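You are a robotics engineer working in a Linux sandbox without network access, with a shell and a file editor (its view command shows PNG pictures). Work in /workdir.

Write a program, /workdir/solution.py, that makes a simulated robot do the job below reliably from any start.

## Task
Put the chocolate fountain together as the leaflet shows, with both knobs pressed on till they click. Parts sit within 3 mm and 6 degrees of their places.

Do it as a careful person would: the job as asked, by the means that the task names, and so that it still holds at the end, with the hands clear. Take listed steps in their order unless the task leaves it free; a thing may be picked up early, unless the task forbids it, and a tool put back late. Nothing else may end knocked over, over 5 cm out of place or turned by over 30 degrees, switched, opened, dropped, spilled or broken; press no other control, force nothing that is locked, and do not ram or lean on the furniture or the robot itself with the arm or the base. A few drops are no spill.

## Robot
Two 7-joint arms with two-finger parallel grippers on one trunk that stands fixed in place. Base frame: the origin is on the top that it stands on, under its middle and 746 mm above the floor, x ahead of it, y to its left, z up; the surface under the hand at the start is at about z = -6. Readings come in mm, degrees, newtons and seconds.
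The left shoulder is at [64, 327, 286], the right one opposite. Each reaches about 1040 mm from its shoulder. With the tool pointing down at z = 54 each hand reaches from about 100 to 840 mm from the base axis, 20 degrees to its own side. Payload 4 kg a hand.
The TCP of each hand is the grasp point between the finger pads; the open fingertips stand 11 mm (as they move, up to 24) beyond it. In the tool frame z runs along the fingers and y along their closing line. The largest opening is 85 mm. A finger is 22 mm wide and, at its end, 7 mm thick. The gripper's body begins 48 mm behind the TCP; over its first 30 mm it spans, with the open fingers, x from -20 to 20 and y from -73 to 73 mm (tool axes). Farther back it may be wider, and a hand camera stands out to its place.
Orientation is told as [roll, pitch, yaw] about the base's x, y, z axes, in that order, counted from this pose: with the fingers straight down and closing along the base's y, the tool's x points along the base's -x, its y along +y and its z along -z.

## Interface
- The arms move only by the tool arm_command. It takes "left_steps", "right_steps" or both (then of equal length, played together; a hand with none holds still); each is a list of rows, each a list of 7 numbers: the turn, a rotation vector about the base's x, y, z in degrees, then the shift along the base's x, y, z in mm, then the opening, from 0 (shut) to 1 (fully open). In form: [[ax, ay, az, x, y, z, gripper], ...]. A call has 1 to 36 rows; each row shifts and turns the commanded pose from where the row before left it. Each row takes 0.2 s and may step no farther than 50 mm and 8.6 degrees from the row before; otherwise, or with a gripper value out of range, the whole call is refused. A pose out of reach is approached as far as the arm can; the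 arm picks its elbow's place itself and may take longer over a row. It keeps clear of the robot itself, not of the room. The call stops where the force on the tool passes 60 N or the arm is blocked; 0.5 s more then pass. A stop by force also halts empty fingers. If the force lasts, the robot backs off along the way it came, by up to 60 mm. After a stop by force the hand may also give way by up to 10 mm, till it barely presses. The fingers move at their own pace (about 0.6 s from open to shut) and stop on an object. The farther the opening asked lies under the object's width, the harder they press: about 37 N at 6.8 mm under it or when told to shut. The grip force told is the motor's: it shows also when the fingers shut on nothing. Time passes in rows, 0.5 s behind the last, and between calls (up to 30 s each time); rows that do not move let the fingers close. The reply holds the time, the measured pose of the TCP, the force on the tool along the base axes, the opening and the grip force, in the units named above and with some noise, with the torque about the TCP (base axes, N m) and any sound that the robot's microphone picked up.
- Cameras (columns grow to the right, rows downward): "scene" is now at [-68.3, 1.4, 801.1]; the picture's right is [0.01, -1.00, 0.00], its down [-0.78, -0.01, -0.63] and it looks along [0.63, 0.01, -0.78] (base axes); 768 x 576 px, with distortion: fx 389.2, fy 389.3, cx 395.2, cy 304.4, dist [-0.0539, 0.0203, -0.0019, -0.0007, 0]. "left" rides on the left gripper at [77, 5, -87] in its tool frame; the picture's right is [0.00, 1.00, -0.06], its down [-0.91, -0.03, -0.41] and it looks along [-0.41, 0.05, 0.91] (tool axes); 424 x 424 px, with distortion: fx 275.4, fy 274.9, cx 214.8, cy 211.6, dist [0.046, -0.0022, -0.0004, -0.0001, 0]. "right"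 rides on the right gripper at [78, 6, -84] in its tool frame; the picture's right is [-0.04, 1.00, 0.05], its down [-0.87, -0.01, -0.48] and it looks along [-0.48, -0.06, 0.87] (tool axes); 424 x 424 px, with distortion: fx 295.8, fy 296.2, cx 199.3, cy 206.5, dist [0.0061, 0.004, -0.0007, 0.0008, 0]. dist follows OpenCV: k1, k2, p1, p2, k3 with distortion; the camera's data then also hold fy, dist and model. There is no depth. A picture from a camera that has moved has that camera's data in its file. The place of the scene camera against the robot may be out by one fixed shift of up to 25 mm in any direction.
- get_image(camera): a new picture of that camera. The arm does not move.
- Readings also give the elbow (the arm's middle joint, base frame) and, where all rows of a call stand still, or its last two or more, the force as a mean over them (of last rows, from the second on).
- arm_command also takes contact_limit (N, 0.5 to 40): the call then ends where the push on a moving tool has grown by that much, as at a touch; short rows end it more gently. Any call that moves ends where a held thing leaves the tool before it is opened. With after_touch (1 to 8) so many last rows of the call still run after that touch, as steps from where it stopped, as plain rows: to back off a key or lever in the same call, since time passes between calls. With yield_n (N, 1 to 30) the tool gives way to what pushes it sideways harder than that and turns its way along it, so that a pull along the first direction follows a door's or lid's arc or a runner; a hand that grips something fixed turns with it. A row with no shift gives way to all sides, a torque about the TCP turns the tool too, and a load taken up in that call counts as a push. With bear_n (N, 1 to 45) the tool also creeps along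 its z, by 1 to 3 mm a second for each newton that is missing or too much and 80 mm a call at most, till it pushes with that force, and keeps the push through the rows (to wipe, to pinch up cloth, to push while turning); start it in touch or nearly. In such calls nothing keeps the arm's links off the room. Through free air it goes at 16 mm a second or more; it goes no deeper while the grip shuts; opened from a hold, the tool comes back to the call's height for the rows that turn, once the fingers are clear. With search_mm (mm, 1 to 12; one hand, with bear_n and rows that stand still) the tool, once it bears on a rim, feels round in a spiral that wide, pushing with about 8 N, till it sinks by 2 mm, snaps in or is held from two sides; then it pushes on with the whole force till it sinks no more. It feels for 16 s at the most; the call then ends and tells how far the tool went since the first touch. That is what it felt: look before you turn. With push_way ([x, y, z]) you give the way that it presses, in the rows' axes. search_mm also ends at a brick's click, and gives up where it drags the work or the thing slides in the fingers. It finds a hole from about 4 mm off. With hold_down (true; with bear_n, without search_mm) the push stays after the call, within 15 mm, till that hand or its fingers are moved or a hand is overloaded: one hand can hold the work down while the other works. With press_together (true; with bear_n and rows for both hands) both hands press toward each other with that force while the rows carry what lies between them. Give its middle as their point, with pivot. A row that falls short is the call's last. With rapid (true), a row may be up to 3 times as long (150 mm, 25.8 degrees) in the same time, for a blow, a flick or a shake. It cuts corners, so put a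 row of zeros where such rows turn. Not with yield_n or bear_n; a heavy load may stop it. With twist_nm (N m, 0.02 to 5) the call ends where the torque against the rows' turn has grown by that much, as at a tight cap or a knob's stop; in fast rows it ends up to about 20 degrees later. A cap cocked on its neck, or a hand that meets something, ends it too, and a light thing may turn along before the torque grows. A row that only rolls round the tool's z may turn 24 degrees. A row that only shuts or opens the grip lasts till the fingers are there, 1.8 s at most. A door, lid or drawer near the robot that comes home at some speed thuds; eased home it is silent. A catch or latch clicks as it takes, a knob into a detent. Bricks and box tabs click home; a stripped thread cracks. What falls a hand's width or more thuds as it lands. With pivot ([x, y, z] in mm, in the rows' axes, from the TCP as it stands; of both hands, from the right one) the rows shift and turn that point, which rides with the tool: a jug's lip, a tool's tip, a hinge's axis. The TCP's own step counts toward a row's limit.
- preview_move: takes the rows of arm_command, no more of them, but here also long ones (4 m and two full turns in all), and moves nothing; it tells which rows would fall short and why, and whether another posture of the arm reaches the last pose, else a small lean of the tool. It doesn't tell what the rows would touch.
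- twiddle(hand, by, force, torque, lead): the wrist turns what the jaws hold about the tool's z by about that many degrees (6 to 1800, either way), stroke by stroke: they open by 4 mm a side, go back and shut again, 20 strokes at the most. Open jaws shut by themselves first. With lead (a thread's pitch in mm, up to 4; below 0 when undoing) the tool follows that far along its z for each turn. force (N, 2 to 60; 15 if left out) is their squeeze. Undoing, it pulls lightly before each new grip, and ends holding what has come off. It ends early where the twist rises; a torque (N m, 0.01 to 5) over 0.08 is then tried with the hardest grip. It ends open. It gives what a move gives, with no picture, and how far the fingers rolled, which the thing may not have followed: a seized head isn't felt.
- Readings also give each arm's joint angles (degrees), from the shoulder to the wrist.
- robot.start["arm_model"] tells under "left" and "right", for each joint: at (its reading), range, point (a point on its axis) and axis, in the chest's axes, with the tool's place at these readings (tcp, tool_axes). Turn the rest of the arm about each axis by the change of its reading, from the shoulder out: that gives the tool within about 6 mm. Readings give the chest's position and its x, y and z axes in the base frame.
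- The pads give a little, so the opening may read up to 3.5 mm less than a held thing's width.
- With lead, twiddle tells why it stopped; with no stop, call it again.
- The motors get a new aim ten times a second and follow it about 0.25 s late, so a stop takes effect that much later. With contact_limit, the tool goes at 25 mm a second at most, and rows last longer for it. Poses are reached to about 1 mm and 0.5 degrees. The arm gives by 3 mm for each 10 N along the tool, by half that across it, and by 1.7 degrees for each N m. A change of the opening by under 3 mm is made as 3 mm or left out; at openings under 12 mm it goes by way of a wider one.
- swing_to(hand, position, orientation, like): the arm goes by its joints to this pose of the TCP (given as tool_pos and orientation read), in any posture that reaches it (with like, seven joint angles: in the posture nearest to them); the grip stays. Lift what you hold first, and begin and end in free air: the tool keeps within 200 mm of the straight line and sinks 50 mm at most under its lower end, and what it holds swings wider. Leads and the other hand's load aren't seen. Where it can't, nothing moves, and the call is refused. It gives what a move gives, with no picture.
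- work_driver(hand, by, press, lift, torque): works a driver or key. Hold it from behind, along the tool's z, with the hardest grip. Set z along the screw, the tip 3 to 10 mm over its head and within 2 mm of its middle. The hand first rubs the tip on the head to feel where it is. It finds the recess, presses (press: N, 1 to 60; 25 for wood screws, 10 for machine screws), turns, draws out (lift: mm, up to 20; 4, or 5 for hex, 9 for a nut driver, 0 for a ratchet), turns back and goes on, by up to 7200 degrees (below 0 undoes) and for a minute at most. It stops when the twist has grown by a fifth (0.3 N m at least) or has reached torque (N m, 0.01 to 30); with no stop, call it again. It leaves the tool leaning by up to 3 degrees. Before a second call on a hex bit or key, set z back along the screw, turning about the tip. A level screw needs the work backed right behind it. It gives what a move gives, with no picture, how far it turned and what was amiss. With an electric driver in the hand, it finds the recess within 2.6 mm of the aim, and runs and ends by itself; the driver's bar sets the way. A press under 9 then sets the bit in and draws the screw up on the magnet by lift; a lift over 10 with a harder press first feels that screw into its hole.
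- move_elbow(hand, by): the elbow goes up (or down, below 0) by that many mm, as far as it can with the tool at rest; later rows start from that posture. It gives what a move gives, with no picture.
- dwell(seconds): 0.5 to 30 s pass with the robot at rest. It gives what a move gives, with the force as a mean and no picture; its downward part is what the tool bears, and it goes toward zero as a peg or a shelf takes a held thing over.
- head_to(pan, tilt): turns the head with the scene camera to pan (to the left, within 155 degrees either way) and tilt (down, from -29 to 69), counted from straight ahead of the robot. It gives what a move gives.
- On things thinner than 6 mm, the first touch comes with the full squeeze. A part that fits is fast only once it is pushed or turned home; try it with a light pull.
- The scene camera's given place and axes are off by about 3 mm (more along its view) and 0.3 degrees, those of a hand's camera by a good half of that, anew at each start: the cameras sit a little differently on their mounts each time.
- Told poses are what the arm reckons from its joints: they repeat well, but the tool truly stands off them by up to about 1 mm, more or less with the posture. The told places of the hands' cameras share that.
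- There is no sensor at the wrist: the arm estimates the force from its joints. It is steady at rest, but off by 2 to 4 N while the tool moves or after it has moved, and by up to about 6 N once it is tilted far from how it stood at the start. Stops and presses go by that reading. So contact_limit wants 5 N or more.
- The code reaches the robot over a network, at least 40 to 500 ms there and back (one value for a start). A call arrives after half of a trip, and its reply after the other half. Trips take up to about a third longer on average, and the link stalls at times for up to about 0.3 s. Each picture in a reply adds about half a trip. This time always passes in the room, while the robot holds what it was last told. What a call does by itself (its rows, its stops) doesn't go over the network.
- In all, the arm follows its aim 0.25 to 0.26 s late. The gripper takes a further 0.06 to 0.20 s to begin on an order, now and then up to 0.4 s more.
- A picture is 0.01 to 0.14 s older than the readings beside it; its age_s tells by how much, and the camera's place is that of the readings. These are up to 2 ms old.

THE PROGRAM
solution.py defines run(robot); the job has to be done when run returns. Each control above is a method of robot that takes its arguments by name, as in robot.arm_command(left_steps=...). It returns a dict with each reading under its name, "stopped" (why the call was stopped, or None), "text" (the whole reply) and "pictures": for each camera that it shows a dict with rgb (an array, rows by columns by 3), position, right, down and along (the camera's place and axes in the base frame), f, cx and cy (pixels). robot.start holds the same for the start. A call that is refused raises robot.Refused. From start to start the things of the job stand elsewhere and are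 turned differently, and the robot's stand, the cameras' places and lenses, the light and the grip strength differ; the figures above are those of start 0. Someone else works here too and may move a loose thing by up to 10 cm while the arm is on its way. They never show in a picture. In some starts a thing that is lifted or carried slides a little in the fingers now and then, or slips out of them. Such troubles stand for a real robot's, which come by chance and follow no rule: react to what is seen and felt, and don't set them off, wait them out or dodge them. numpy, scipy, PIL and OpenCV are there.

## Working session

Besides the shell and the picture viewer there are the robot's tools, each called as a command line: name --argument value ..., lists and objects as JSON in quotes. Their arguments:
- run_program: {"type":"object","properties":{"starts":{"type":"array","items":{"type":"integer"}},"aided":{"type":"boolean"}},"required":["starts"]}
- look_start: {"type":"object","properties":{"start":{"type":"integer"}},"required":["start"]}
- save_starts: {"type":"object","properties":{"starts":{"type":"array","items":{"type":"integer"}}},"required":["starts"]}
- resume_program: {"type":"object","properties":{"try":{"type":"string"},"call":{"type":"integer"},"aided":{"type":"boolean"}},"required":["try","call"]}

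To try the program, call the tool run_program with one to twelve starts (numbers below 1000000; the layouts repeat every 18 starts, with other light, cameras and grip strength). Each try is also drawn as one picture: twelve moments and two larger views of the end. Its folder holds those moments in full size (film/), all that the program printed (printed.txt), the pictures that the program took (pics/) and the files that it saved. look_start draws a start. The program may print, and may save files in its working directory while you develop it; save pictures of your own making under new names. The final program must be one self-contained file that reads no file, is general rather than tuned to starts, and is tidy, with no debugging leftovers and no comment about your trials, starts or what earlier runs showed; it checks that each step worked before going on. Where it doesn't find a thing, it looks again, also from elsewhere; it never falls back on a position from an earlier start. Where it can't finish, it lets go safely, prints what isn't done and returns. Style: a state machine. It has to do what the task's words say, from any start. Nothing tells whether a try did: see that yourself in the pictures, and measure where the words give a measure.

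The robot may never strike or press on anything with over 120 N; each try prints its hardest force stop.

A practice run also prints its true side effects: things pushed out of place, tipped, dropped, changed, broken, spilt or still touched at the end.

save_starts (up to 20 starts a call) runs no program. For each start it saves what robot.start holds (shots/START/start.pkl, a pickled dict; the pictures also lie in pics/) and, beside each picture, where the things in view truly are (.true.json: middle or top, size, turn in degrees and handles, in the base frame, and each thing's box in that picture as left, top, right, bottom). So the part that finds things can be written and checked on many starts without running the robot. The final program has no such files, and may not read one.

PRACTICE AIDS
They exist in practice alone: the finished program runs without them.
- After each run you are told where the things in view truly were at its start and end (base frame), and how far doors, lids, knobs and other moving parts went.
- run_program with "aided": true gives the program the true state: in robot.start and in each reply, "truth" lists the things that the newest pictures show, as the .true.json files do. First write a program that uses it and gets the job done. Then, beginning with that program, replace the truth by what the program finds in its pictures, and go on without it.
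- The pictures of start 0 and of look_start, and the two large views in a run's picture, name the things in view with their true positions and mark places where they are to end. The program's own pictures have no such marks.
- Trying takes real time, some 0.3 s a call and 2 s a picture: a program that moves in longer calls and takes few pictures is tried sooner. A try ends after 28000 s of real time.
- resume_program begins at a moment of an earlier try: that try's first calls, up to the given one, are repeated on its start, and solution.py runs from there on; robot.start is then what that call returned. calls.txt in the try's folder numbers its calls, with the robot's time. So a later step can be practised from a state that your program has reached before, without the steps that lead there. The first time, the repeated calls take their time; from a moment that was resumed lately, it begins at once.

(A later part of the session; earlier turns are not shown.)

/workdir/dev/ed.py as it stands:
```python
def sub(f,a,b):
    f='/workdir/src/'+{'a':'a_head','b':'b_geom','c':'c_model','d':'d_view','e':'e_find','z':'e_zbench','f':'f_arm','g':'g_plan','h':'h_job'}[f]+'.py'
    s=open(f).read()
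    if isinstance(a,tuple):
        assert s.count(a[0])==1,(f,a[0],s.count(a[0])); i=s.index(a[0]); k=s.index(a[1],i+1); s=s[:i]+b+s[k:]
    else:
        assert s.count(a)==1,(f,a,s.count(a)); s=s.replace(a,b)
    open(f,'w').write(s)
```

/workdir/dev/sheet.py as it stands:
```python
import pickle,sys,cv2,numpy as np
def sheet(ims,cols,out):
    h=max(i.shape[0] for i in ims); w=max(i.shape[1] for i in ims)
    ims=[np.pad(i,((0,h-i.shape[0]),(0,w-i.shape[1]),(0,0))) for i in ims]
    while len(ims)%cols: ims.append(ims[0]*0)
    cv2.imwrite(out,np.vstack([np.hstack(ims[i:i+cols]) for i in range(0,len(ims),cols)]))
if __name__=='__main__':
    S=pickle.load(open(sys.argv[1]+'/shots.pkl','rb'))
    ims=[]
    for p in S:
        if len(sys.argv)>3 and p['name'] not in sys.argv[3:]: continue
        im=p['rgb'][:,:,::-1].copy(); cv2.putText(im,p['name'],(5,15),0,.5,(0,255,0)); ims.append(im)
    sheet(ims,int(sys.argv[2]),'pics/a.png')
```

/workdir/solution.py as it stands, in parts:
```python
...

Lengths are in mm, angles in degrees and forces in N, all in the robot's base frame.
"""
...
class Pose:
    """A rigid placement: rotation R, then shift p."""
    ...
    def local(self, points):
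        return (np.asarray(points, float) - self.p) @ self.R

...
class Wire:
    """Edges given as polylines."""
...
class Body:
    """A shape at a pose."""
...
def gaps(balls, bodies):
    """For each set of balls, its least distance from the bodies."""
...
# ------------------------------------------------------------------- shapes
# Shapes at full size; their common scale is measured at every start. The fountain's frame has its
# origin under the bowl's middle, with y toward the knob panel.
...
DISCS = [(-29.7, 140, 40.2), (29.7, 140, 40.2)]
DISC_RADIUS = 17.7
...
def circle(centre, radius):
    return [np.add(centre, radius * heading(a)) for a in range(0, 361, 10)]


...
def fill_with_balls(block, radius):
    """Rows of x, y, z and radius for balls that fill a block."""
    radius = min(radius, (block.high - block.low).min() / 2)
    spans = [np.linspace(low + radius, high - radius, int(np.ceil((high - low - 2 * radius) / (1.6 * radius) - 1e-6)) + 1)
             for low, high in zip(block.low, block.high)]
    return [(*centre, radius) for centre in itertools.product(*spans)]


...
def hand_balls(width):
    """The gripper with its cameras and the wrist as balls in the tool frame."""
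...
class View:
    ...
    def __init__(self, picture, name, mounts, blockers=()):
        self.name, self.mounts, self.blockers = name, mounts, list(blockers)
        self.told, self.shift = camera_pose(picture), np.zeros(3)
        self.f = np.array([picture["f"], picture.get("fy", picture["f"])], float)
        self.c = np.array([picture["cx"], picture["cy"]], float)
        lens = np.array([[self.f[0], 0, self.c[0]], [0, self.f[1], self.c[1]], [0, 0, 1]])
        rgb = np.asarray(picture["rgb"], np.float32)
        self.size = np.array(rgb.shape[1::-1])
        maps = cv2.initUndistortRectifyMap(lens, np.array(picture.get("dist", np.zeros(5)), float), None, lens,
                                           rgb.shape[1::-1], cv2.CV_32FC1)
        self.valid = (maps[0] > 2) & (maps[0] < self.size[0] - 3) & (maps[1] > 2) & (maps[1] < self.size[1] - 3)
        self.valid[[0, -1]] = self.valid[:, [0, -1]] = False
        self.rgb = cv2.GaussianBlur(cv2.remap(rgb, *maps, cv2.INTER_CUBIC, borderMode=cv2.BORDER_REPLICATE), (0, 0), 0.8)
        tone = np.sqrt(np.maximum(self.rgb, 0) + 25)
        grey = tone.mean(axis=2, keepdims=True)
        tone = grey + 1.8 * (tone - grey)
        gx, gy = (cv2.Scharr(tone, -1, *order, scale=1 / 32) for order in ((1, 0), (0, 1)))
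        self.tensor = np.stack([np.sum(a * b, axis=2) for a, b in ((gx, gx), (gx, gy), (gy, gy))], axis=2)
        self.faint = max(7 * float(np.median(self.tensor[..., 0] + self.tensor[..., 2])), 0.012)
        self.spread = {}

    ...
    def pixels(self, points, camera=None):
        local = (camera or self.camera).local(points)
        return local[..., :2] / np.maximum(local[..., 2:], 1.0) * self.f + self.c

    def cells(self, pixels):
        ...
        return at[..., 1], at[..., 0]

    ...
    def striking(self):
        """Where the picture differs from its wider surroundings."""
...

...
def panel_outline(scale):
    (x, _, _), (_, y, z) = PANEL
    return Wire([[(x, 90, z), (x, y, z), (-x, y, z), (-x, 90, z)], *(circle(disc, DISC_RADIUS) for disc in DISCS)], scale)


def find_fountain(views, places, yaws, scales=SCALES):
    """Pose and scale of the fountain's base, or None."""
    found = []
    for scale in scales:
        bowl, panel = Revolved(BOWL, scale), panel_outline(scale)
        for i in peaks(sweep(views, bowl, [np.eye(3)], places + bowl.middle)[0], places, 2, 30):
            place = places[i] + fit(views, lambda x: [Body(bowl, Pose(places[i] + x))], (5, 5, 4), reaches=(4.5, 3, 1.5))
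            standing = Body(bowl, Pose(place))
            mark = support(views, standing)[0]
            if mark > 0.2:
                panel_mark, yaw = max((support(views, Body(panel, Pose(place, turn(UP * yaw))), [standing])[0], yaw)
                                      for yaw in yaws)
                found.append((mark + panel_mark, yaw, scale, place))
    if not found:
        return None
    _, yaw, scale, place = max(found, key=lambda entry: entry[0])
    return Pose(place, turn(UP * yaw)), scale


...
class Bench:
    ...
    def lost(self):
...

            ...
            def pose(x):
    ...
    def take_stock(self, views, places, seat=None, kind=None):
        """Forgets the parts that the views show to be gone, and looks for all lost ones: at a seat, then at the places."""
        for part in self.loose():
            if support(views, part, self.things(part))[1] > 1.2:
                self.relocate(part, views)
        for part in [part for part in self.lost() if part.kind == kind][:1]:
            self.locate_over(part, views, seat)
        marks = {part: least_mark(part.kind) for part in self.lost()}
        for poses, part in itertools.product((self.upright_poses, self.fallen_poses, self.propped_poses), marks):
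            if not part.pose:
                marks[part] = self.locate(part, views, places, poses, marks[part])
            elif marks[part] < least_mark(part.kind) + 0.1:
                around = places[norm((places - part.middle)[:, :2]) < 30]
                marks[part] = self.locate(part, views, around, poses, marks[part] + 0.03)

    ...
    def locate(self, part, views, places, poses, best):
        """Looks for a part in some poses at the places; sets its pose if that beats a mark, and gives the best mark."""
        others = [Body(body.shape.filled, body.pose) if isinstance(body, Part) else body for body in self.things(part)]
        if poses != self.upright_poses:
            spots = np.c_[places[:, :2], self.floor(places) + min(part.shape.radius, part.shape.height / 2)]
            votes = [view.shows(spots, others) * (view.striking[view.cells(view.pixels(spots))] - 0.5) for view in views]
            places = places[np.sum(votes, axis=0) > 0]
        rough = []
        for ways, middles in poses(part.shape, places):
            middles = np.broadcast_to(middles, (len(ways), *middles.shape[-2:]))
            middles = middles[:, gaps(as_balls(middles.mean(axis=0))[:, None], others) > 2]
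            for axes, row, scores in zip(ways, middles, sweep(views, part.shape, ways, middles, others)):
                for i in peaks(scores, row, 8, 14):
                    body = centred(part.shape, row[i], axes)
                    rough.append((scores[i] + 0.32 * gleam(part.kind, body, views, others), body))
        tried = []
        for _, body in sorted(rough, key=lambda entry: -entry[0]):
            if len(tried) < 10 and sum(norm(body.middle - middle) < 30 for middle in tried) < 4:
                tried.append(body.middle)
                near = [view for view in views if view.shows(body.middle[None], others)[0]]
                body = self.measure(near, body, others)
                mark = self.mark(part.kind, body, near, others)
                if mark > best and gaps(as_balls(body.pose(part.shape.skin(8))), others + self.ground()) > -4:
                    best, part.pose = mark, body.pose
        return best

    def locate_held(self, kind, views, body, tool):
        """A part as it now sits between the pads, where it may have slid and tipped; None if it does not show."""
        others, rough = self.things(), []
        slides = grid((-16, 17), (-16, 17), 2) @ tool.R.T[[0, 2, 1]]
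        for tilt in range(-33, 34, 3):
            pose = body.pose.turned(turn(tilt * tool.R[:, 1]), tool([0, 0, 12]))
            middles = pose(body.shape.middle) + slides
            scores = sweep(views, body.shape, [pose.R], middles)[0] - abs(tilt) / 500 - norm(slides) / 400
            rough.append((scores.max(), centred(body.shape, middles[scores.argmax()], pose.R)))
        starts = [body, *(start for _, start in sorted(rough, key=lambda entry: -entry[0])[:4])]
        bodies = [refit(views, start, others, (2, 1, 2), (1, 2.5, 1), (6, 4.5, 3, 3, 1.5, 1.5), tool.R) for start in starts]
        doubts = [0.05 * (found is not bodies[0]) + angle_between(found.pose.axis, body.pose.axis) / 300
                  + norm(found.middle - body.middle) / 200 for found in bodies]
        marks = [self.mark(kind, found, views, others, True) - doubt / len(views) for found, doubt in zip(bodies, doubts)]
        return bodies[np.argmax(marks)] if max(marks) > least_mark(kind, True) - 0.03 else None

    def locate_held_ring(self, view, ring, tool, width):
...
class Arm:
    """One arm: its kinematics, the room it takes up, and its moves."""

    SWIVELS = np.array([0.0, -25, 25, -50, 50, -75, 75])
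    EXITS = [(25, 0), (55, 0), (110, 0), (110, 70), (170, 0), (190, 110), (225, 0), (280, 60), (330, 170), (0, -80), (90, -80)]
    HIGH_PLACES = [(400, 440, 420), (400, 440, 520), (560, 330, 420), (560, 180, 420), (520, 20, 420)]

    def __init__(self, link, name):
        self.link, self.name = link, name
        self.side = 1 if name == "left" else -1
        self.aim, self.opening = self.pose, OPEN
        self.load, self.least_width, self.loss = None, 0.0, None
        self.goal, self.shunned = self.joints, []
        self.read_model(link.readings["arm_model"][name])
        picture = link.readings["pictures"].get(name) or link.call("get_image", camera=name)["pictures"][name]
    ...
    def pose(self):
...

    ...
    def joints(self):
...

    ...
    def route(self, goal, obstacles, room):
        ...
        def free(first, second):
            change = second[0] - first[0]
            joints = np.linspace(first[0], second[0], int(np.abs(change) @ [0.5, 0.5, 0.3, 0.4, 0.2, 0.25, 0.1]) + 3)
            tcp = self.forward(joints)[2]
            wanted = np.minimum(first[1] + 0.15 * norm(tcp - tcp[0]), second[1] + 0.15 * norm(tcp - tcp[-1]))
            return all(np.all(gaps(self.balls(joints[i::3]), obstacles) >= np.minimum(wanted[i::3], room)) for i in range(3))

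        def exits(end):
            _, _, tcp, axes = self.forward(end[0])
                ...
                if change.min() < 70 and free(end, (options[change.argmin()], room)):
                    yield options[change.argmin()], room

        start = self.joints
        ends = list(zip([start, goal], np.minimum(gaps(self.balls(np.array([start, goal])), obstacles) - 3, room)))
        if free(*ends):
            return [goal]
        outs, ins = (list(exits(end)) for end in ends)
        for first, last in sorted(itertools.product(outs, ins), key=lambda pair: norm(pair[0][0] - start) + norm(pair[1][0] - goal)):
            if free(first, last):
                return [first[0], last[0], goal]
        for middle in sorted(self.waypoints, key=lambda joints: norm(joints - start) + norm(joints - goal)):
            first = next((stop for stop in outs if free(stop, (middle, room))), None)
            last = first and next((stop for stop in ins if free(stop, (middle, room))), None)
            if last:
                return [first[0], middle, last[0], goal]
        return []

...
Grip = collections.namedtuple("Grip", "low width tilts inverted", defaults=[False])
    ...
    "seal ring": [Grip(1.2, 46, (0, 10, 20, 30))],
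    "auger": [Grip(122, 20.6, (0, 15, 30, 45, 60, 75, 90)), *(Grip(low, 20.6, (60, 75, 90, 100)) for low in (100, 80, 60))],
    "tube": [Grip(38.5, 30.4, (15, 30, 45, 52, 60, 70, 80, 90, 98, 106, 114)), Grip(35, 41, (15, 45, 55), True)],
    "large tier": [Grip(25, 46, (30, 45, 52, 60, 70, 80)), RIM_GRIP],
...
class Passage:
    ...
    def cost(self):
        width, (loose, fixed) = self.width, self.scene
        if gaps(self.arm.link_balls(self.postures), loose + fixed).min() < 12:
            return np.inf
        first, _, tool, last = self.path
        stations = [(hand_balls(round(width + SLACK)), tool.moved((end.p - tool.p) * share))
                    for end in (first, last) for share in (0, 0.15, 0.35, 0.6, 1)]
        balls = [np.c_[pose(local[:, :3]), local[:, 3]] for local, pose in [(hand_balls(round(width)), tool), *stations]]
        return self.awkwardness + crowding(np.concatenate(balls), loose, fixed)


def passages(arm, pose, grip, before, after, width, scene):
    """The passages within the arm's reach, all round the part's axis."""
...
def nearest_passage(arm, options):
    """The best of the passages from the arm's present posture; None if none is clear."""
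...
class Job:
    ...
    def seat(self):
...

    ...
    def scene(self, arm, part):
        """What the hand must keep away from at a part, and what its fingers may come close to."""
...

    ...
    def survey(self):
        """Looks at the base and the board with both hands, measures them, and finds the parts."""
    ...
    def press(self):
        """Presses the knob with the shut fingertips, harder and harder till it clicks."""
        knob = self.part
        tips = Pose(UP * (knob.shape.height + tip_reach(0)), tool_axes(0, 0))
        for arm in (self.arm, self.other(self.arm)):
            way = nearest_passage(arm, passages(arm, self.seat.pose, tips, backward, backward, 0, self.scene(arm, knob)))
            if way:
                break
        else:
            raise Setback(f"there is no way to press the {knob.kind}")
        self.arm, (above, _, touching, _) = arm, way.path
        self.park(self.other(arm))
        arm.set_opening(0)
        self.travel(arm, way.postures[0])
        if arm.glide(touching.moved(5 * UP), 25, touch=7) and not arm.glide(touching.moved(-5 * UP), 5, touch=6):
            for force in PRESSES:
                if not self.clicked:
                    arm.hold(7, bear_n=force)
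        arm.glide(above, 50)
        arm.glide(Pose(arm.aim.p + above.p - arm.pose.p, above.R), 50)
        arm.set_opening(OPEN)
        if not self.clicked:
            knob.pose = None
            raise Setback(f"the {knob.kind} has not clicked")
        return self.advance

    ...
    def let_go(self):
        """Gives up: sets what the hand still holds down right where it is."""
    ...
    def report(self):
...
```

```bash
cd /workdir; python3 - <<'EOF'
exec(open('/workdir/dev/ed.py').read())
sub('a','''Lengths are in mm''','''The job is a state machine (class Job). After overview and survey, each step of the leaflet runs

    choose -> reach -> grasp -> carry -> watch -> align <-> lower -> release -> verify -> (press) -> advance

A check that fails raises a Setback, which leads by recover back to choose, and to search for a part that is lost.
Too many setbacks in one step lead to let_go. The job ends with finish and report.

Lengths are in mm''')
sub('c','''    spans = [np.linspace(low + radius, high - radius, int(np.ceil((high - low - 2 * radius) / (1.6 * radius) - 1e-6)) + 1)
             for low, high in zip(block.low, block.high)]
''','''    spans = [np.linspace(low, high, int(np.ceil((high - low) / (1.6 * radius) - 1e-6)) + 1)
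             for low, high in zip(block.low + radius, block.high - radius)]
''')
sub('c','their common scale is measured at every start. The','their common scale is measured in the survey. The')
sub('d','''        self.rgb = cv2.GaussianBlur(cv2.remap(rgb, *maps, cv2.INTER_CUBIC, borderMode=cv2.BORDER_REPLICATE), (0, 0), 0.8)
''','''        straight = cv2.remap(rgb, *maps, cv2.INTER_CUBIC, borderMode=cv2.BORDER_REPLICATE)
        self.rgb = cv2.GaussianBlur(straight, (0, 0), 0.8)
''')
sub('e','''    return Wire([[(x, 90, z), (x, y, z), (-x, y, z), (-x, 90, z)], *(circle(disc, DISC_RADIUS) for disc in DISCS)], scale)
''','''    top = [(x, 90, z), (x, y, z), (-x, y, z), (-x, 90, z)]
    return Wire([top, *(circle(disc, DISC_RADIUS) for disc in DISCS)], scale)
''')
sub('e','''lambda x: [Body(bowl, Pose(places[i] + x))], (5, 5, 4), reaches=(4.5, 3, 1.5))
''','''lambda x: [Body(bowl, Pose(places[i] + x))], (5, 5, 4),
                                    reaches=(4.5, 3, 1.5))
''')
sub('z','"""Forgets the parts that the views show to be gone, and looks for all lost ones: at a seat, then at the places."""','"""Forgets parts that the views show to be gone, and looks for lost ones: at a seat, then at the places."""')
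sub('z','''(view.striking[view.cells(view.pixels(spots))] - 0.5) for view in views]
''','''(view.striking[view.cells(view.pixels(spots))] - 0.5)
                     for view in views]
''')
sub('z','''(6, 4.5, 3, 3, 1.5, 1.5), tool.R) for start in starts]
''','''(6, 4.5, 3, 3, 1.5, 1.5), tool.R)
                  for start in starts]
''')
sub('z',''' - doubt / len(views) for found, doubt in zip(bodies, doubts)]
''',''' - doubt / len(views)
                 for found, doubt in zip(bodies, doubts)]
''')
sub('f','''(280, 60), (330, 170), (0, -80), (90, -80)]
''','''(280, 60), (330, 170),
             (0, -80), (90, -80)]
''')
sub('f','''            return all(np.all(gaps(self.balls(joints[i::3]), obstacles) >= np.minimum(wanted[i::3], room)) for i in range(3))
''','''            return all(np.all(gaps(self.balls(joints[i::3]), obstacles) >= np.minimum(wanted[i::3], room))
                       for i in range(3))
''')
sub('f','''sorted(itertools.product(outs, ins), key=lambda pair''','''sorted(itertools.product(outs, ins),
                                  key=lambda pair''')
sub('g','''(0, 15, 30, 45, 60, 75, 90)), *(Grip(low''','''(0, 15, 30, 45, 60, 75, 90)),
              *(Grip(low''')
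sub('g','''        balls = [np.c_[pose(local[:, :3]), local[:, 3]] for local, pose in [(hand_balls(round(width)), tool), *stations]]
''','''        stations.append((hand_balls(round(width)), tool))
        balls = [np.c_[pose(local[:, :3]), local[:, 3]] for local, pose in stations]
''')
sub('h','''            way = nearest_passage(arm, passages(arm, self.seat.pose, tips, backward, backward, 0, self.scene(arm, knob)))
''','''            ways = passages(arm, self.seat.pose, tips, backward, backward, 0, self.scene(arm, knob))
            way = nearest_passage(arm, ways)
''')
EOF
bash dev/clean.sh; python3 - <<'EOF'
import glob,numpy as np
a={};b={}
exec(''.join(open(f).read() for f in sorted(glob.glob('/workdir/src_020/*.py'))),a); exec(open('/workdir/solution.py').read(),b)
print(all(np.allclose(a['hand_balls'](w),b['hand_balls'](w)) for w in range(0,86)))
EOF
head -22 solution.py
```

```text
unused local outline {'eye'}
1980 lines; triple blanks 0
True
"""Puts the chocolate fountain together, step by step as its leaflet shows.

The job is a state machine (class Job). After overview and survey, each step of the leaflet runs

    choose -> reach -> grasp -> carry -> watch -> align <-> lower -> release -> verify -> (press) -> advance

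A check that fails raises a Setback, which leads by recover back to choose, and to search for a part that is lost.
Too many setbacks in one step lead to let_go. The job ends with finish and report.

Lengths are in mm, angles in degrees and forces in N, all in the robot's base frame.
"""
import collections
import functools
import itertools
import re

import cv2
import numpy as np
from scipy.spatial import ConvexHull
from scipy.spatial.transform import Rotation

# ------------------------------------------------------------------ geometry
```

run_program --starts '[97,98,99,100,101,102,103,104,105,106,107,108]' --aided false

```text
start 97: the program ran to its end; ended at 1060 s after 458 calls; force stops 0; side effects: none; picture: runs/021_start97/film.png
truly, at the start (base frame, mm): seal ring middle [693.0, 352.0, 14.0]; auger middle [487.0, 217.0, 88.0], turned 29.0 degrees; tower tube middle [689.0, 59.0, 41.0], turned 1.0 degrees; large fountain tier middle [455.0, -215.0, 29.0], turned -93.0 degrees; tower tube middle [592.0, 213.0, 41.0], turned -35.0 degrees; medium fountain tier middle [658.0, -324.0, 29.0], turned 1.0 degrees; tower tube middle [536.0, 375.0, 41.0], turned 130.0 degrees; small fountain tier middle [664.0, -149.0, 29.0], turned -169.0 degrees; fountain crown middle [563.0, -355.0, 23.0], turned 5.0 degrees; heat knob middle [592.0, 354.0, 19.0], turned -12.0 degrees; motor knob middle [433.0, 377.0, 19.0], turned -111.0 degrees; chocolate fountain leaflet middle [259.0, 88.0, 134.0], turned 87.0 degrees; chocolate fountain base middle [529.0, 35.0, 55.0], turned 85.0 degrees; fountain work board middle [547.0, 6.0, 11.0], turned 85.0 degrees
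truly, at the end (base frame, mm): large fountain tier middle [528.0, -2.0, 110.0], turned -95.0 degrees; medium fountain tier middle [527.0, -2.0, 163.0], turned 20.0 degrees; tower tube middle [527.0, -2.0, 212.0], turned 100.0 degrees; small fountain tier middle [526.0, -2.0, 216.0], turned -149.0 degrees; fountain crown middle [526.0, -2.0, 248.0], turned 45.0 degrees; heat knob middle [508.0, 137.0, 59.0], turned -42.0 degrees; motor knob middle [567.0, 132.0, 59.0], turned -142.0 degrees
The fountain is put together, and both knobs have clicked.

start 98: the program ran to its end; ended at 1077 s after 453 calls; force stops 0; side effects: none; picture: runs/021_start98/film.png
truly, at the start (base frame, mm): seal ring middle [605.0, 397.0, 16.0]; auger middle [422.0, 257.0, 89.0], turned 70.0 degrees; tower tube middle [515.0, 277.0, 42.0], turned -77.0 degrees; large fountain tier middle [520.0, -178.0, 31.0], turned 105.0 degrees; tower tube middle [546.0, 333.0, 42.0], turned 83.0 degrees; medium fountain tier middle [710.0, -277.0, 31.0], turned 134.0 degrees; tower tube middle [408.0, 322.0, 42.0], turned -30.0 degrees; small fountain tier middle [682.0, -125.0, 31.0], turned 18.0 degrees; fountain crown middle [430.0, -330.0, 26.0], turned -177.0 degrees; heat knob middle [658.0, 100.0, 21.0], turned 99.0 degrees; motor knob middle [412.0, 393.0, 21.0], turned 101.0 degrees; chocolate fountain leaflet middle [254.0, -29.0, 130.0], turned 87.0 degrees; chocolate fountain base middle [531.0, 59.0, 57.0], turned 93.0 degrees; fountain work board middle [552.0, 34.0, 13.0], turned 93.0 degrees
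truly, at the end (base frame, mm): large fountain tier middle [533.0, 23.0, 111.0], turned 104.0 degrees; medium fountain tier middle [534.0, 23.0, 163.0], turned 154.0 degrees; tower tube middle [534.0, 23.0, 211.0], turned -130.0 degrees; small fountain tier middle [533.0, 24.0, 215.0], turned 38.0 degrees; fountain crown middle [534.0, 24.0, 246.0], turned -137.0 degrees; heat knob middle [497.0, 156.0, 60.0], turned 99.0 degrees; motor knob middle [555.0, 160.0, 60.0], turned 71.0 degrees
The fountain is put together, and both knobs have clicked.

start 99: the program ran to its end; ended at 915 s after 462 calls; force stops 0; side effects: none; picture: runs/021_start99/film.png
truly, at the start (base frame, mm): seal ring middle [634.0, 400.0, 15.0]; auger middle [470.0, 228.0, 89.0], turned 89.0 degrees; tower tube middle [674.0, 280.0, 42.0], turned -82.0 degrees; large fountain tier middle [427.0, -233.0, 30.0], turned 31.0 degrees; tower tube middle [717.0, 391.0, 42.0], turned 92.0 degrees; medium fountain tier middle [597.0, -372.0, 30.0], turned 128.0 degrees; tower tube middle [690.0, 72.0, 42.0], turned 65.0 degrees; small fountain tier middle [660.0, -232.0, 30.0], turned -32.0 degrees; fountain crown middle [557.0, -161.0, 25.0], turned -39.0 degrees; heat knob middle [573.0, 338.0, 20.0], turned 24.0 degrees; motor knob middle [598.0, 296.0, 20.0], turned -48.0 degrees; chocolate fountain leaflet middle [239.0, -35.0, 124.0], turned 87.0 degrees; chocolate fountain base middle [528.0, 41.0, 57.0], turned 83.0 degrees; fountain work board middle [544.0, 12.0, 13.0], turned 83.0 degrees
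truly, at the end (base frame, mm): large fountain tier middle [524.0, 5.0, 112.0], turned 30.0 degrees; tower tube middle [524.0, 5.0, 214.0], turned 52.0 degrees; medium fountain tier middle [524.0, 4.0, 165.0], turned -173.0 degrees; small fountain tier middle [523.0, 5.0, 218.0], turned -2.0 degrees; fountain crown middle [523.0, 5.0, 250.0], turned -20.0 degrees; heat knob middle [511.0, 145.0, 60.0], turned -6.0 degrees; motor knob middle [570.0, 138.0, 60.0], turned -67.0 degrees
The fountain is put together, and both knobs have clicked.

start 100: the program ran to its end; ended at 932 s after 453 calls; force stops 0; side effects: none; picture: runs/021_start100/film.png
truly, at the start (base frame, mm): seal ring middle [553.0, 242.0, 13.0]; auger middle [445.0, 132.0, 85.0], turned 150.0 degrees; tower tube middle [448.0, 226.0, 39.0], turned 55.0 degrees; large fountain tier middle [472.0, -315.0, 28.0], turned 112.0 degrees; tower tube middle [612.0, 144.0, 39.0], turned -70.0 degrees; medium fountain tier middle [610.0, -486.0, 28.0], turned 54.0 degrees; tower tube middle [669.0, 187.0, 39.0], turned -63.0 degrees; small fountain tier middle [666.0, -305.0, 28.0], turned 152.0 degrees; fountain crown middle [410.0, -473.0, 22.0], turned 28.0 degrees; heat knob middle [697.0, 262.0, 18.0], turned -98.0 degrees; motor knob middle [645.0, 270.0, 18.0], turned -98.0 degrees; chocolate fountain base middle [533.0, -82.0, 53.0], turned 87.0 degrees; chocolate fountain leaflet middle [271.0, -182.0, 126.0], turned 85.0 degrees; fountain work board middle [551.0, -109.0, 10.0], turned 87.0 degrees
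truly, at the end (base frame, mm): tower tube middle [532.0, -117.0, 207.0], turned 25.0 degrees; large fountain tier middle [530.0, -117.0, 107.0], turned 102.0 degrees; medium fountain tier middle [532.0, -117.0, 159.0], turned 105.0 degrees; small fountain tier middle [532.0, -117.0, 211.0], turned 172.0 degrees; fountain crown middle [531.0, -117.0, 242.0], turned 78.0 degrees; heat knob middle [509.0, 18.0, 57.0], turned -129.0 degrees; motor knob middle [567.0, 15.0, 57.0], turned -129.0 degrees; chocolate fountain leaflet middle [271.0, -182.0, 126.0], turned 85.0 degrees
The fountain is put together, and both knobs have clicked.

start 101: the program ran to its end; ended at 981 s after 446 calls; force stops 0; side effects: none; picture: runs/021_start101/film.png
truly, at the start (base frame, mm): seal ring middle [451.0, 208.0, 11.0]; auger middle [488.0, 126.0, 86.0], turned 6.0 degrees; tower tube middle [723.0, -2.0, 41.0], turned 161.0 degrees; large fountain tier middle [532.0, -304.0, 30.0], turned 174.0 degrees; tower tube middle [622.0, 180.0, 41.0], turned 94.0 degrees; medium fountain tier middle [608.0, -418.0, 30.0], turned 54.0 degrees; tower tube middle [733.0, 271.0, 41.0], turned -31.0 degrees; small fountain tier middle [752.0, -255.0, 25.0], turned 14.0 degrees; fountain crown middle [479.0, -419.0, 24.0], turned -88.0 degrees; heat knob middle [506.0, 305.0, 20.0], turned -88.0 degrees; motor knob middle [715.0, -181.0, 20.0], turned 148.0 degrees; chocolate fountain leaflet middle [304.0, -140.0, 135.0], turned 90.0 degrees; chocolate fountain base middle [575.0, -48.0, 55.0], turned 89.0 degrees; fountain work board middle [594.0, -74.0, 12.0], turned 89.0 degrees
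truly, at the end (base frame, mm): tower tube middle [575.0, -83.0, 156.0], turned 151.0 degrees; large fountain tier middle [575.0, -83.0, 108.0], turned 174.0 degrees; tower tube middle [575.0, -83.0, 207.0], turned 74.0 degrees; medium fountain tier middle [576.0, -83.0, 160.0], turned 104.0 degrees; small fountain tier middle [575.0, -82.0, 211.0], turned 34.0 degrees; fountain crown middle [575.0, -83.0, 242.0], turned -48.0 degrees; heat knob middle [550.0, 50.0, 58.0], turned -119.0 degrees; motor knob middle [606.0, 49.0, 58.0], turned 168.0 degrees; chocolate fountain leaflet middle [304.0, -140.0, 135.0], turned 90.0 degrees
The fountain is put together, and both knobs have clicked.

start 102: the program ran to its end; ended at 947 s after 459 calls; force stops 0; side effects: none; picture: runs/021_start102/film.png
truly, at the start (base frame, mm): seal ring middle [519.0, 320.0, 12.0]; auger middle [542.0, 190.0, 83.0], turned 50.0 degrees; tower tube middle [836.0, 317.0, 14.0], turned -89.0 degrees; large fountain tier middle [536.0, -228.0, 27.0], turned -6.0 degrees; tower tube middle [661.0, 291.0, 38.0], turned 37.0 degrees; medium fountain tier middle [575.0, -440.0, 27.0], turned 177.0 degrees; tower tube middle [596.0, 202.0, 38.0], turned -105.0 degrees; small fountain tier middle [708.0, -250.0, 27.0], turned -119.0 degrees; fountain crown middle [448.0, -388.0, 21.0], turned 16.0 degrees; heat knob middle [748.0, 267.0, 17.0], turned 94.0 degrees; motor knob middle [744.0, 88.0, 17.0], turned 86.0 degrees; chocolate fountain leaflet middle [313.0, 58.0, 127.0], turned 99.0 degrees; chocolate fountain base middle [592.0, -26.0, 52.0], turned 85.0 degrees; fountain work board middle [609.0, -54.0, 10.0], turned 85.0 degrees
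truly, at the end (base frame, mm): tower tube middle [589.0, -62.0, 203.0], turned -119.0 degrees; large fountain tier middle [589.0, -61.0, 105.0], turned -5.0 degrees; medium fountain tier middle [589.0, -62.0, 156.0], turned -123.0 degrees; small fountain tier middle [589.0, -62.0, 207.0], turned -100.0 degrees; fountain crown middle [589.0, -62.0, 238.0], turned 55.0 degrees; heat knob middle [574.0, 73.0, 55.0], turned 74.0 degrees; motor knob middle [630.0, 67.0, 55.0], turned 86.0 degrees
The fountain is put together, and both knobs have clicked.

start 103: the program ran to its end; ended at 1097 s after 479 calls; force stops 0; side effects: none; picture: runs/021_start103/film.png
truly, at the start (base frame, mm): seal ring middle [708.0, 244.0, 10.0]; auger middle [492.0, 142.0, 80.0], turned 1.0 degrees; tower tube middle [615.0, 250.0, 35.0], turned -93.0 degrees; large fountain tier middle [552.0, -239.0, 24.0], turned -24.0 degrees; tower tube middle [610.0, 346.0, 35.0], turned -39.0 degrees; medium fountain tier middle [733.0, -351.0, 24.0], turned -176.0 degrees; tower tube middle [673.0, 346.0, 35.0], turned -144.0 degrees; small fountain tier middle [751.0, -224.0, 24.0], turned -161.0 degrees; fountain crown middle [565.0, -377.0, 19.0], turned -112.0 degrees; heat knob middle [541.0, 319.0, 15.0], turned 129.0 degrees; motor knob middle [574.0, 283.0, 15.0], turned -54.0 degrees; chocolate fountain leaflet middle [302.0, 10.0, 121.0], turned 97.0 degrees; chocolate fountain base middle [589.0, -20.0, 49.0], turned 93.0 degrees; fountain work board middle [609.0, -44.0, 7.0], turned 93.0 degrees
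truly, at the end (base frame, mm): large fountain tier middle [592.0, -55.0, 102.0], turned -33.0 degrees; tower tube middle [591.0, -55.0, 199.0], turned -80.0 degrees; medium fountain tier middle [591.0, -55.0, 152.0], turned -146.0 degrees; small fountain tier middle [592.0, -55.0, 202.0], turned -141.0 degrees; fountain crown middle [591.0, -55.0, 233.0], turned -83.0 degrees; heat knob middle [555.0, 74.0, 53.0], turned 99.0 degrees; motor knob middle [611.0, 77.0, 53.0], turned -74.0 degrees
The fountain is put together, and both knobs have clicked.

start 104: the program ran to its end; ended at 940 s after 492 calls; force stops 0; side effects: none; picture: runs/021_start104/film.png
truly, at the start (base frame, mm): seal ring middle [780.0, 9.0, 7.0]; auger middle [566.0, 162.0, 81.0], turned 139.0 degrees; tower tube middle [678.0, -105.0, 34.0], turned 178.0 degrees; large fountain tier middle [343.0, -154.0, 23.0], turned -35.0 degrees; tower tube middle [702.0, 306.0, 34.0], turned 35.0 degrees; medium fountain tier middle [347.0, -414.0, 23.0], turned -160.0 degrees; tower tube middle [730.0, 235.0, 34.0], turned -14.0 degrees; small fountain tier middle [577.0, -275.0, 19.0], turned -106.0 degrees; fountain crown middle [428.0, -295.0, 18.0], turned 62.0 degrees; heat knob middle [822.0, 140.0, 13.0], turned 124.0 degrees; motor knob middle [545.0, 170.0, 13.0], turned 19.0 degrees; chocolate fountain leaflet middle [341.0, 165.0, 128.0], turned 58.0 degrees; chocolate fountain base middle [532.0, -37.0, 49.0], turned 52.0 degrees; fountain work board middle [531.0, -70.0, 6.0], turned 52.0 degrees
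truly, at the end (base frame, mm): large fountain tier middle [510.0, -65.0, 103.0], turned -36.0 degrees; tower tube middle [510.0, -65.0, 202.0], turned -4.0 degrees; medium fountain tier middle [510.0, -66.0, 154.0], turned 179.0 degrees; small fountain tier middle [511.0, -65.0, 206.0], turned -76.0 degrees; fountain crown middle [510.0, -66.0, 237.0], turned 92.0 degrees; heat knob middle [571.0, 58.0, 52.0], turned 114.0 degrees; motor knob middle [616.0, 22.0, 52.0], turned 10.0 degrees; chocolate fountain leaflet middle [341.0, 165.0, 128.0], turned 58.0 degrees
The fountain is put together, and both knobs have clicked.

start 105: the program ran to its end; ended at 982 s after 452 calls; force stops 0; side effects: none; picture: runs/021_start105/film.png
truly, at the start (base frame, mm): seal ring middle [688.0, 214.0, 12.0]; auger middle [505.0, 228.0, 87.0], turned -25.0 degrees; tower tube middle [818.0, 275.0, 15.0], turned 90.0 degrees; large fountain tier middle [520.0, -251.0, 27.0], turned -106.0 degrees; tower tube middle [600.0, 216.0, 39.0], turned 6.0 degrees; medium fountain tier middle [663.0, -403.0, 27.0], turned 31.0 degrees; tower tube middle [612.0, 297.0, 39.0], turned 162.0 degrees; small fountain tier middle [687.0, -277.0, 27.0], turned -138.0 degrees; fountain crown middle [415.0, -282.0, 22.0], turned -127.0 degrees; heat knob middle [497.0, 350.0, 17.0], turned -162.0 degrees; motor knob middle [692.0, -133.0, 17.0], turned 1.0 degrees; chocolate fountain leaflet middle [319.0, 9.0, 120.0], turned 84.0 degrees; chocolate fountain base middle [564.0, -10.0, 54.0], turned 83.0 degrees; fountain work board middle [580.0, -40.0, 10.0], turned 83.0 degrees
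truly, at the end (base frame, mm): tower tube middle [560.0, -47.0, 213.0], turned 14.0 degrees; large fountain tier middle [560.0, -47.0, 110.0], turned -106.0 degrees; medium fountain tier middle [560.0, -47.0, 164.0], turned 61.0 degrees; small fountain tier middle [560.0, -47.0, 217.0], turned -119.0 degrees; fountain crown middle [560.0, -47.0, 250.0], turned -27.0 degrees; heat knob middle [547.0, 94.0, 58.0], turned 168.0 degrees; motor knob middle [606.0, 87.0, 58.0], turned 31.0 degrees
The fountain is put together, and both knobs have clicked.

start 106: the program ran to its end; ended at 917 s after 473 calls; force stops 0; side effects: none; picture: runs/021_start106/film.png
truly, at the start (base frame, mm): seal ring middle [677.0, 219.0, 14.0]; auger middle [516.0, 124.0, 85.0], turned -160.0 degrees; tower tube middle [575.0, 264.0, 40.0], turned 45.0 degrees; large fountain tier middle [522.0, -300.0, 29.0], turned 150.0 degrees; tower tube middle [529.0, 178.0, 40.0], turned 73.0 degrees; medium fountain tier middle [603.0, -491.0, 29.0], turned -49.0 degrees; tower tube middle [853.0, 180.0, 17.0], turned -81.0 degrees; small fountain tier middle [755.0, -365.0, 24.0], turned -125.0 degrees; fountain crown middle [631.0, -338.0, 24.0], turned -57.0 degrees; motor knob middle [756.0, 315.0, 6.0], turned -101.0 degrees; chocolate fountain leaflet middle [330.0, -127.0, 128.0], turned 90.0 degrees; chocolate fountain base middle [600.0, -73.0, 54.0], turned 84.0 degrees; fountain work board middle [616.0, -100.0, 12.0], turned 84.0 degrees
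truly, at the end (base frame, mm): large fountain tier middle [598.0, -109.0, 106.0], turned 149.0 degrees; medium fountain tier middle [598.0, -108.0, 156.0], turned -29.0 degrees; tower tube middle [597.0, -108.0, 203.0], turned 104.0 degrees; small fountain tier middle [598.0, -108.0, 207.0], turned -96.0 degrees; fountain crown middle [597.0, -108.0, 237.0], turned -37.0 degrees; heat knob middle [582.0, 25.0, 57.0], turned 26.0 degrees; motor knob middle [638.0, 19.0, 57.0], turned -131.0 degrees; chocolate fountain leaflet middle [330.0, -127.0, 128.0], turned 90.0 degrees
The fountain is put together, and both knobs have clicked.

start 107: the program ran to its end; ended at 956 s after 460 calls; force stops 0; side effects: none; picture: runs/021_start107/film.png
truly, at the start (base frame, mm): seal ring middle [559.0, 146.0, 8.0]; auger middle [520.0, 81.0, 79.0], turned -89.0 degrees; tower tube middle [600.0, 246.0, 34.0], turned 146.0 degrees; large fountain tier middle [543.0, -358.0, 22.0], turned 20.0 degrees; tower tube middle [802.0, 46.0, 10.0], turned -85.0 degrees; medium fountain tier middle [729.0, -420.0, 22.0], turned -156.0 degrees; tower tube middle [522.0, 283.0, 34.0], turned -157.0 degrees; small fountain tier middle [707.0, -285.0, 22.0], turned -39.0 degrees; fountain crown middle [559.0, -529.0, 4.0], turned 8.0 degrees; heat knob middle [716.0, -133.0, 13.0], turned 72.0 degrees; motor knob middle [608.0, 300.0, 0.0], turned -98.0 degrees; chocolate fountain leaflet middle [301.0, -93.0, 117.0], turned 94.0 degrees; chocolate fountain base middle [585.0, -85.0, 48.0], turned 89.0 degrees; fountain work board middle [603.0, -112.0, 6.0], turned 89.0 degrees
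truly, at the end (base frame, mm): large fountain tier middle [584.0, -120.0, 100.0], turned 29.0 degrees; tower tube middle [584.0, -121.0, 198.0], turned -119.0 degrees; medium fountain tier middle [584.0, -121.0, 151.0], turned -126.0 degrees; small fountain tier middle [584.0, -120.0, 202.0], turned -19.0 degrees; fountain crown middle [585.0, -120.0, 232.0], turned 49.0 degrees; heat knob middle [559.0, 12.0, 51.0], turned 122.0 degrees; motor knob middle [615.0, 10.0, 51.0], turned -128.0 degrees
The fountain is put together, and both knobs have clicked.

start 108: the program ran to its end; ended at 1029 s after 453 calls; force stops 0; side effects: none; picture: runs/021_start108/film.png
truly, at the start (base frame, mm): seal ring middle [382.0, 368.0, 11.0]; auger middle [397.0, 221.0, 84.0], turned -156.0 degrees; tower tube middle [710.0, 238.0, 13.0], turned 91.0 degrees; large fountain tier middle [469.0, -183.0, 26.0], turned -5.0 degrees; tower tube middle [621.0, 152.0, 38.0], turned -125.0 degrees; medium fountain tier middle [644.0, -343.0, 26.0], turned 8.0 degrees; tower tube middle [562.0, 247.0, 38.0], turned 163.0 degrees; small fountain tier middle [668.0, -207.0, 26.0], turned -100.0 degrees; fountain crown middle [445.0, -362.0, 20.0], turned -30.0 degrees; heat knob middle [649.0, -20.0, 16.0], turned 80.0 degrees; motor knob middle [474.0, 351.0, 16.0], turned -122.0 degrees; chocolate fountain base middle [509.0, 41.0, 52.0], turned 96.0 degrees; chocolate fountain leaflet middle [238.0, 35.0, 131.0], turned 95.0 degrees; fountain work board middle [531.0, 16.0, 8.0], turned 96.0 degrees
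truly, at the end (base frame, mm): tower tube middle [513.0, 5.0, 208.0], turned 65.0 degrees; large fountain tier middle [513.0, 5.0, 107.0], turned -16.0 degrees; medium fountain tier middle [513.0, 4.0, 159.0], turned 39.0 degrees; small fountain tier middle [512.0, 5.0, 212.0], turned -80.0 degrees; fountain crown middle [513.0, 5.0, 244.0], turned 10.0 degrees; heat knob middle [470.0, 138.0, 56.0], turned 70.0 degrees; motor knob middle [529.0, 143.0, 56.0], turned -142.0 degrees
The fountain is put together, and both knobs have clicked.
```

```bash
cd /workdir; ls runs/021_start97 runs/021_start97/film; ls runs/021_start97/pics | head -8; head -3 runs/021_start97/calls.txt; for n in $(seq 97 108); do echo $n scene: $(ls runs/021_start$n/pics | grep 'scene.*png' | tr '\n' ' ') total $(ls runs/021_start$n/pics/*.png | wc -l); done
python3 - <<'EOF'
import numpy as np
D={97:((529,35,85),[(528,-2,110),(527,-2,163),(527,-2,212),(526,-2,216),(526,-2,248)],[(508,137,59),(567,132,59)],11),
98:((531,59,93),[(533,23,111),(534,23,163),(534,23,211),(533,24,215),(534,24,246)],[(497,156,60),(555,160,60)],13),
99:((528,41,83),[(524,5,112),(524,4,165),(524,5,214),(523,5,218),(523,5,250)],[(511,145,60),(570,138,60)],13),
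100:((533,-82,87),[(530,-117,107),(532,-117,159),(532,-117,207),(532,-117,211),(531,-117,242)],[(509,18,57),(567,15,57)],10),
101:((575,-48,89),[(575,-83,108),(576,-83,160),(575,-83,207),(575,-82,211),(575,-83,242)],[(550,50,58),(606,49,58)],12),
102:((592,-26,85),[(589,-61,105),(589,-62,156),(589,-62,203),(589,-62,207),(589,-62,238)],[(574,73,55),(630,67,55)],10),
103:((589,-20,93),[(592,-55,102),(591,-55,152),(591,-55,199),(592,-55,202),(591,-55,233)],[(555,74,53),(611,77,53)],7),
104:((532,-37,52),[(510,-65,103),(510,-66,154),(510,-65,202),(511,-65,206),(510,-66,237)],[(571,58,52),(616,22,52)],6),
105:((564,-10,83),[(560,-47,110),(560,-47,164),(560,-47,213),(560,-47,217),(560,-47,250)],[(547,94,58),(606,87,58)],10),
106:((600,-73,84),[(598,-109,106),(598,-108,156),(597,-108,203),(598,-108,207),(597,-108,237)],[(582,25,57),(638,19,57)],12),
107:((585,-85,89),[(584,-120,100),(584,-121,151),(584,-121,198),(584,-120,202),(585,-120,232)],[(559,12,51),(615,10,51)],6),
108:((509,41,96),[(513,5,107),(513,4,159),(513,5,208),(512,5,212),(513,5,244)],[(470,138,56),(529,143,56)],8)}
Z=np.array([102,156,206,210,242.3,50,50])
for n,((x,y,a),T,K,z) in D.items():
    P=np.array(T+K,float); s,z0=np.polyfit(Z,P[:,2],1); v=np.array([np.cos(np.radians(a)),np.sin(np.radians(a))]); u=np.array([v[1],-v[0]])
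    c=np.array([x,y])-37.3*s*v; W=np.array([c]*5+[c+s*(140*v-29.7*u),c+s*(140*v+29.7*u)])
    print(n,'scale %.3f'%s,'sideways',np.hypot(*(P[:,:2]-W).T).round(1),'height max %.1f'%abs(P[:,2]-s*Z-z0).max(),'floor %.1f'%(z0-z))
EOF
```

```text
runs/021_start97:
calls.txt
film
film.png
pics
printed.txt
solution.py

runs/021_start97/film:
00_0s.png
01_30s.png
02_74s.png
03_100s.png
04_179s.png
05_231s.png
06_340s.png
07_428s.png
08_599s.png
09_743s.png
10_966s.png
11_1060s.png
000_left.json
000_left.png
000_right.json
000_right.png
000_scene.json
000_scene.png
009_scene.json
009_scene.png
1 1.7 s arm_command
2 3.5 s arm_command
3 8.1 s swing_to
97 scene: 000_scene.png 009_scene.png total 123
98 scene: 000_scene.png 007_scene.png total 123
99 scene: 000_scene.png 009_scene.png total 123
100 scene: 000_scene.png 009_scene.png total 123
101 scene: 000_scene.png 008_scene.png total 123
102 scene: 000_scene.png 009_scene.png total 123
103 scene: 000_scene.png 010_scene.png 176_scene.png total 128
104 scene: 000_scene.png 008_scene.png 111_scene.png total 132
105 scene: 000_scene.png 008_scene.png total 123
106 scene: 000_scene.png 009_scene.png total 123
107 scene: 000_scene.png 008_scene.png total 123
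108 scene: 000_scene.png 009_scene.png total 123
97 scale 0.982 sideways [2.3 1.3 1.3 0.5 0.5 1.2 0.9] height max 0.2 floor -1.1
98 scale 0.967 sideways [0.1 1.1 1.1 1.  1.5 0.7 0.6] height max 0.5 floor -1.1
99 scale 0.987 sideways [0.7 0.7 0.7 0.7 0.7 0.3 0.6] height max 0.5 floor -2.2
100 scale 0.962 sideways [1.4 1.2 1.2 1.2 0.8 0.7 0.3] height max 0.1 floor -1.1
101 scale 0.956 sideways [0.9 1.8 0.9 1.8 0.9 1.8 1.1] height max 0.5 floor -1.7
102 scale 0.950 sideways [0.3 0.7 0.7 0.7 0.7 1.7 2.2] height max 0.5 floor -2.3
103 scale 0.934 sideways [1.2 0.3 0.3 1.2 0.3 1.3 0.7] height max 0.6 floor -0.6
104 scale 0.961 sideways [0.3 0.8 0.3 1.1 0.8 0.8 1.4] height max 0.8 floor -1.8
105 scale 0.996 sideways [0.5 0.5 0.5 0.5 0.5 1.1 0.9] height max 0.4 floor -1.7
106 scale 0.936 sideways [2.1 1.7 0.7 1.7 0.7 0.6 0.8] height max 0.3 floor -1.7
107 scale 0.942 sideways [0.4 0.9 0.9 0.4 0.6 0.4 1.3] height max 0.2 floor -2.1
108 scale 0.976 sideways [0.3 0.8 0.3 0.8 0.3 0.5 1.8] height max 0.4 floor -0.8
```

```bash
cd /workdir; python3 - <<'EOF'
import cv2,glob,sys,os
sys.path.insert(0,'dev')
from sheet import sheet
ims=[]
for n in range(97,109):
    im=cv2.imread(sorted(glob.glob(f'runs/021_start{n}/film/*.png'))[-1]); h,w=im.shape[:2]
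    im=cv2.resize(im[int(.25*h):int(.72*h),int(.2*w):int(.8*w)],(640,376)); cv2.putText(im,str(n),(8,25),0,.8,(0,255,0),2); ims.append(im)
sheet(ims,3,'pics/end.png')
ims=[]
for n,c in ((103,176),(104,111)):
    fs=[f for f in sorted(glob.glob(f'runs/021_start{n}/pics/*.png')) if c-30<=int(os.path.basename(f)[:3])<=c+8][-10:]
    for f in fs:
        im=cv2.imread(f); im=im[76:500,172:596].copy() if 'scene' in f else im; cv2.putText(im,f'{n} '+os.path.basename(f)[:5],(5,18),0,.6,(0,255,0),2); ims.append(im)
    ims+=[0*ims[0]]*(-len(ims)%5)
sheet(ims,5,'pics/a.png')
EOF
sed -n 152,178p runs/021_start103/calls.txt | tr '\n' ';'; echo; sed -n 84,113p runs/021_start104/calls.txt | tr '\n' ';'; cmp solution.py runs/021_start97/solution.py && echo same
```

```text
152 394.2 s arm_command;153 396.0 s arm_command;154 398.8 s arm_command;155 401.4 s swing_to;156 402.9 s swing_to;157 411.5 s swing_to;158 412.0 s get_image;159 412.7 s get_image;160 414.6 s arm_command;161 416.3 s arm_command;162 416.7 s get_image;163 417.3 s get_image;164 419.1 s arm_command;165 422.0 s arm_command;166 423.1 s arm_command;167 429.0 s arm_command;168 429.4 s get_image;169 430.0 s get_image;170 431.9 s arm_command;171 434.9 s arm_command;172 436.0 s arm_command;173 437.9 s arm_command;174 441.3 s arm_command;175 442.9 s arm_command;176 445.4 s arm_command;177 447.1 s arm_command;178 447.5 s get_image;
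84 234.1 s swing_to;85 237.4 s swing_to;86 237.7 s get_image;87 242.5 s swing_to;88 244.9 s swing_to;89 245.0 s get_image;90 246.2 s arm_command;91 248.6 s arm_command;92 248.7 s get_image;93 251.1 s arm_command;94 251.2 s get_image;95 252.0 s arm_command;96 259.6 s arm_command;97 262.4 s arm_command;98 269.6 s swing_to;99 270.7 s swing_to;100 275.9 s swing_to;101 278.4 s swing_to;102 280.9 s swing_to;103 281.9 s swing_to;104 282.0 s get_image;105 282.1 s get_image;106 283.0 s arm_command;107 284.6 s arm_command;108 284.6 s get_image;109 284.7 s get_image;110 285.7 s arm_command;111 286.8 s arm_command;112 288.0 s arm_command;113 288.8 s arm_command;same
```

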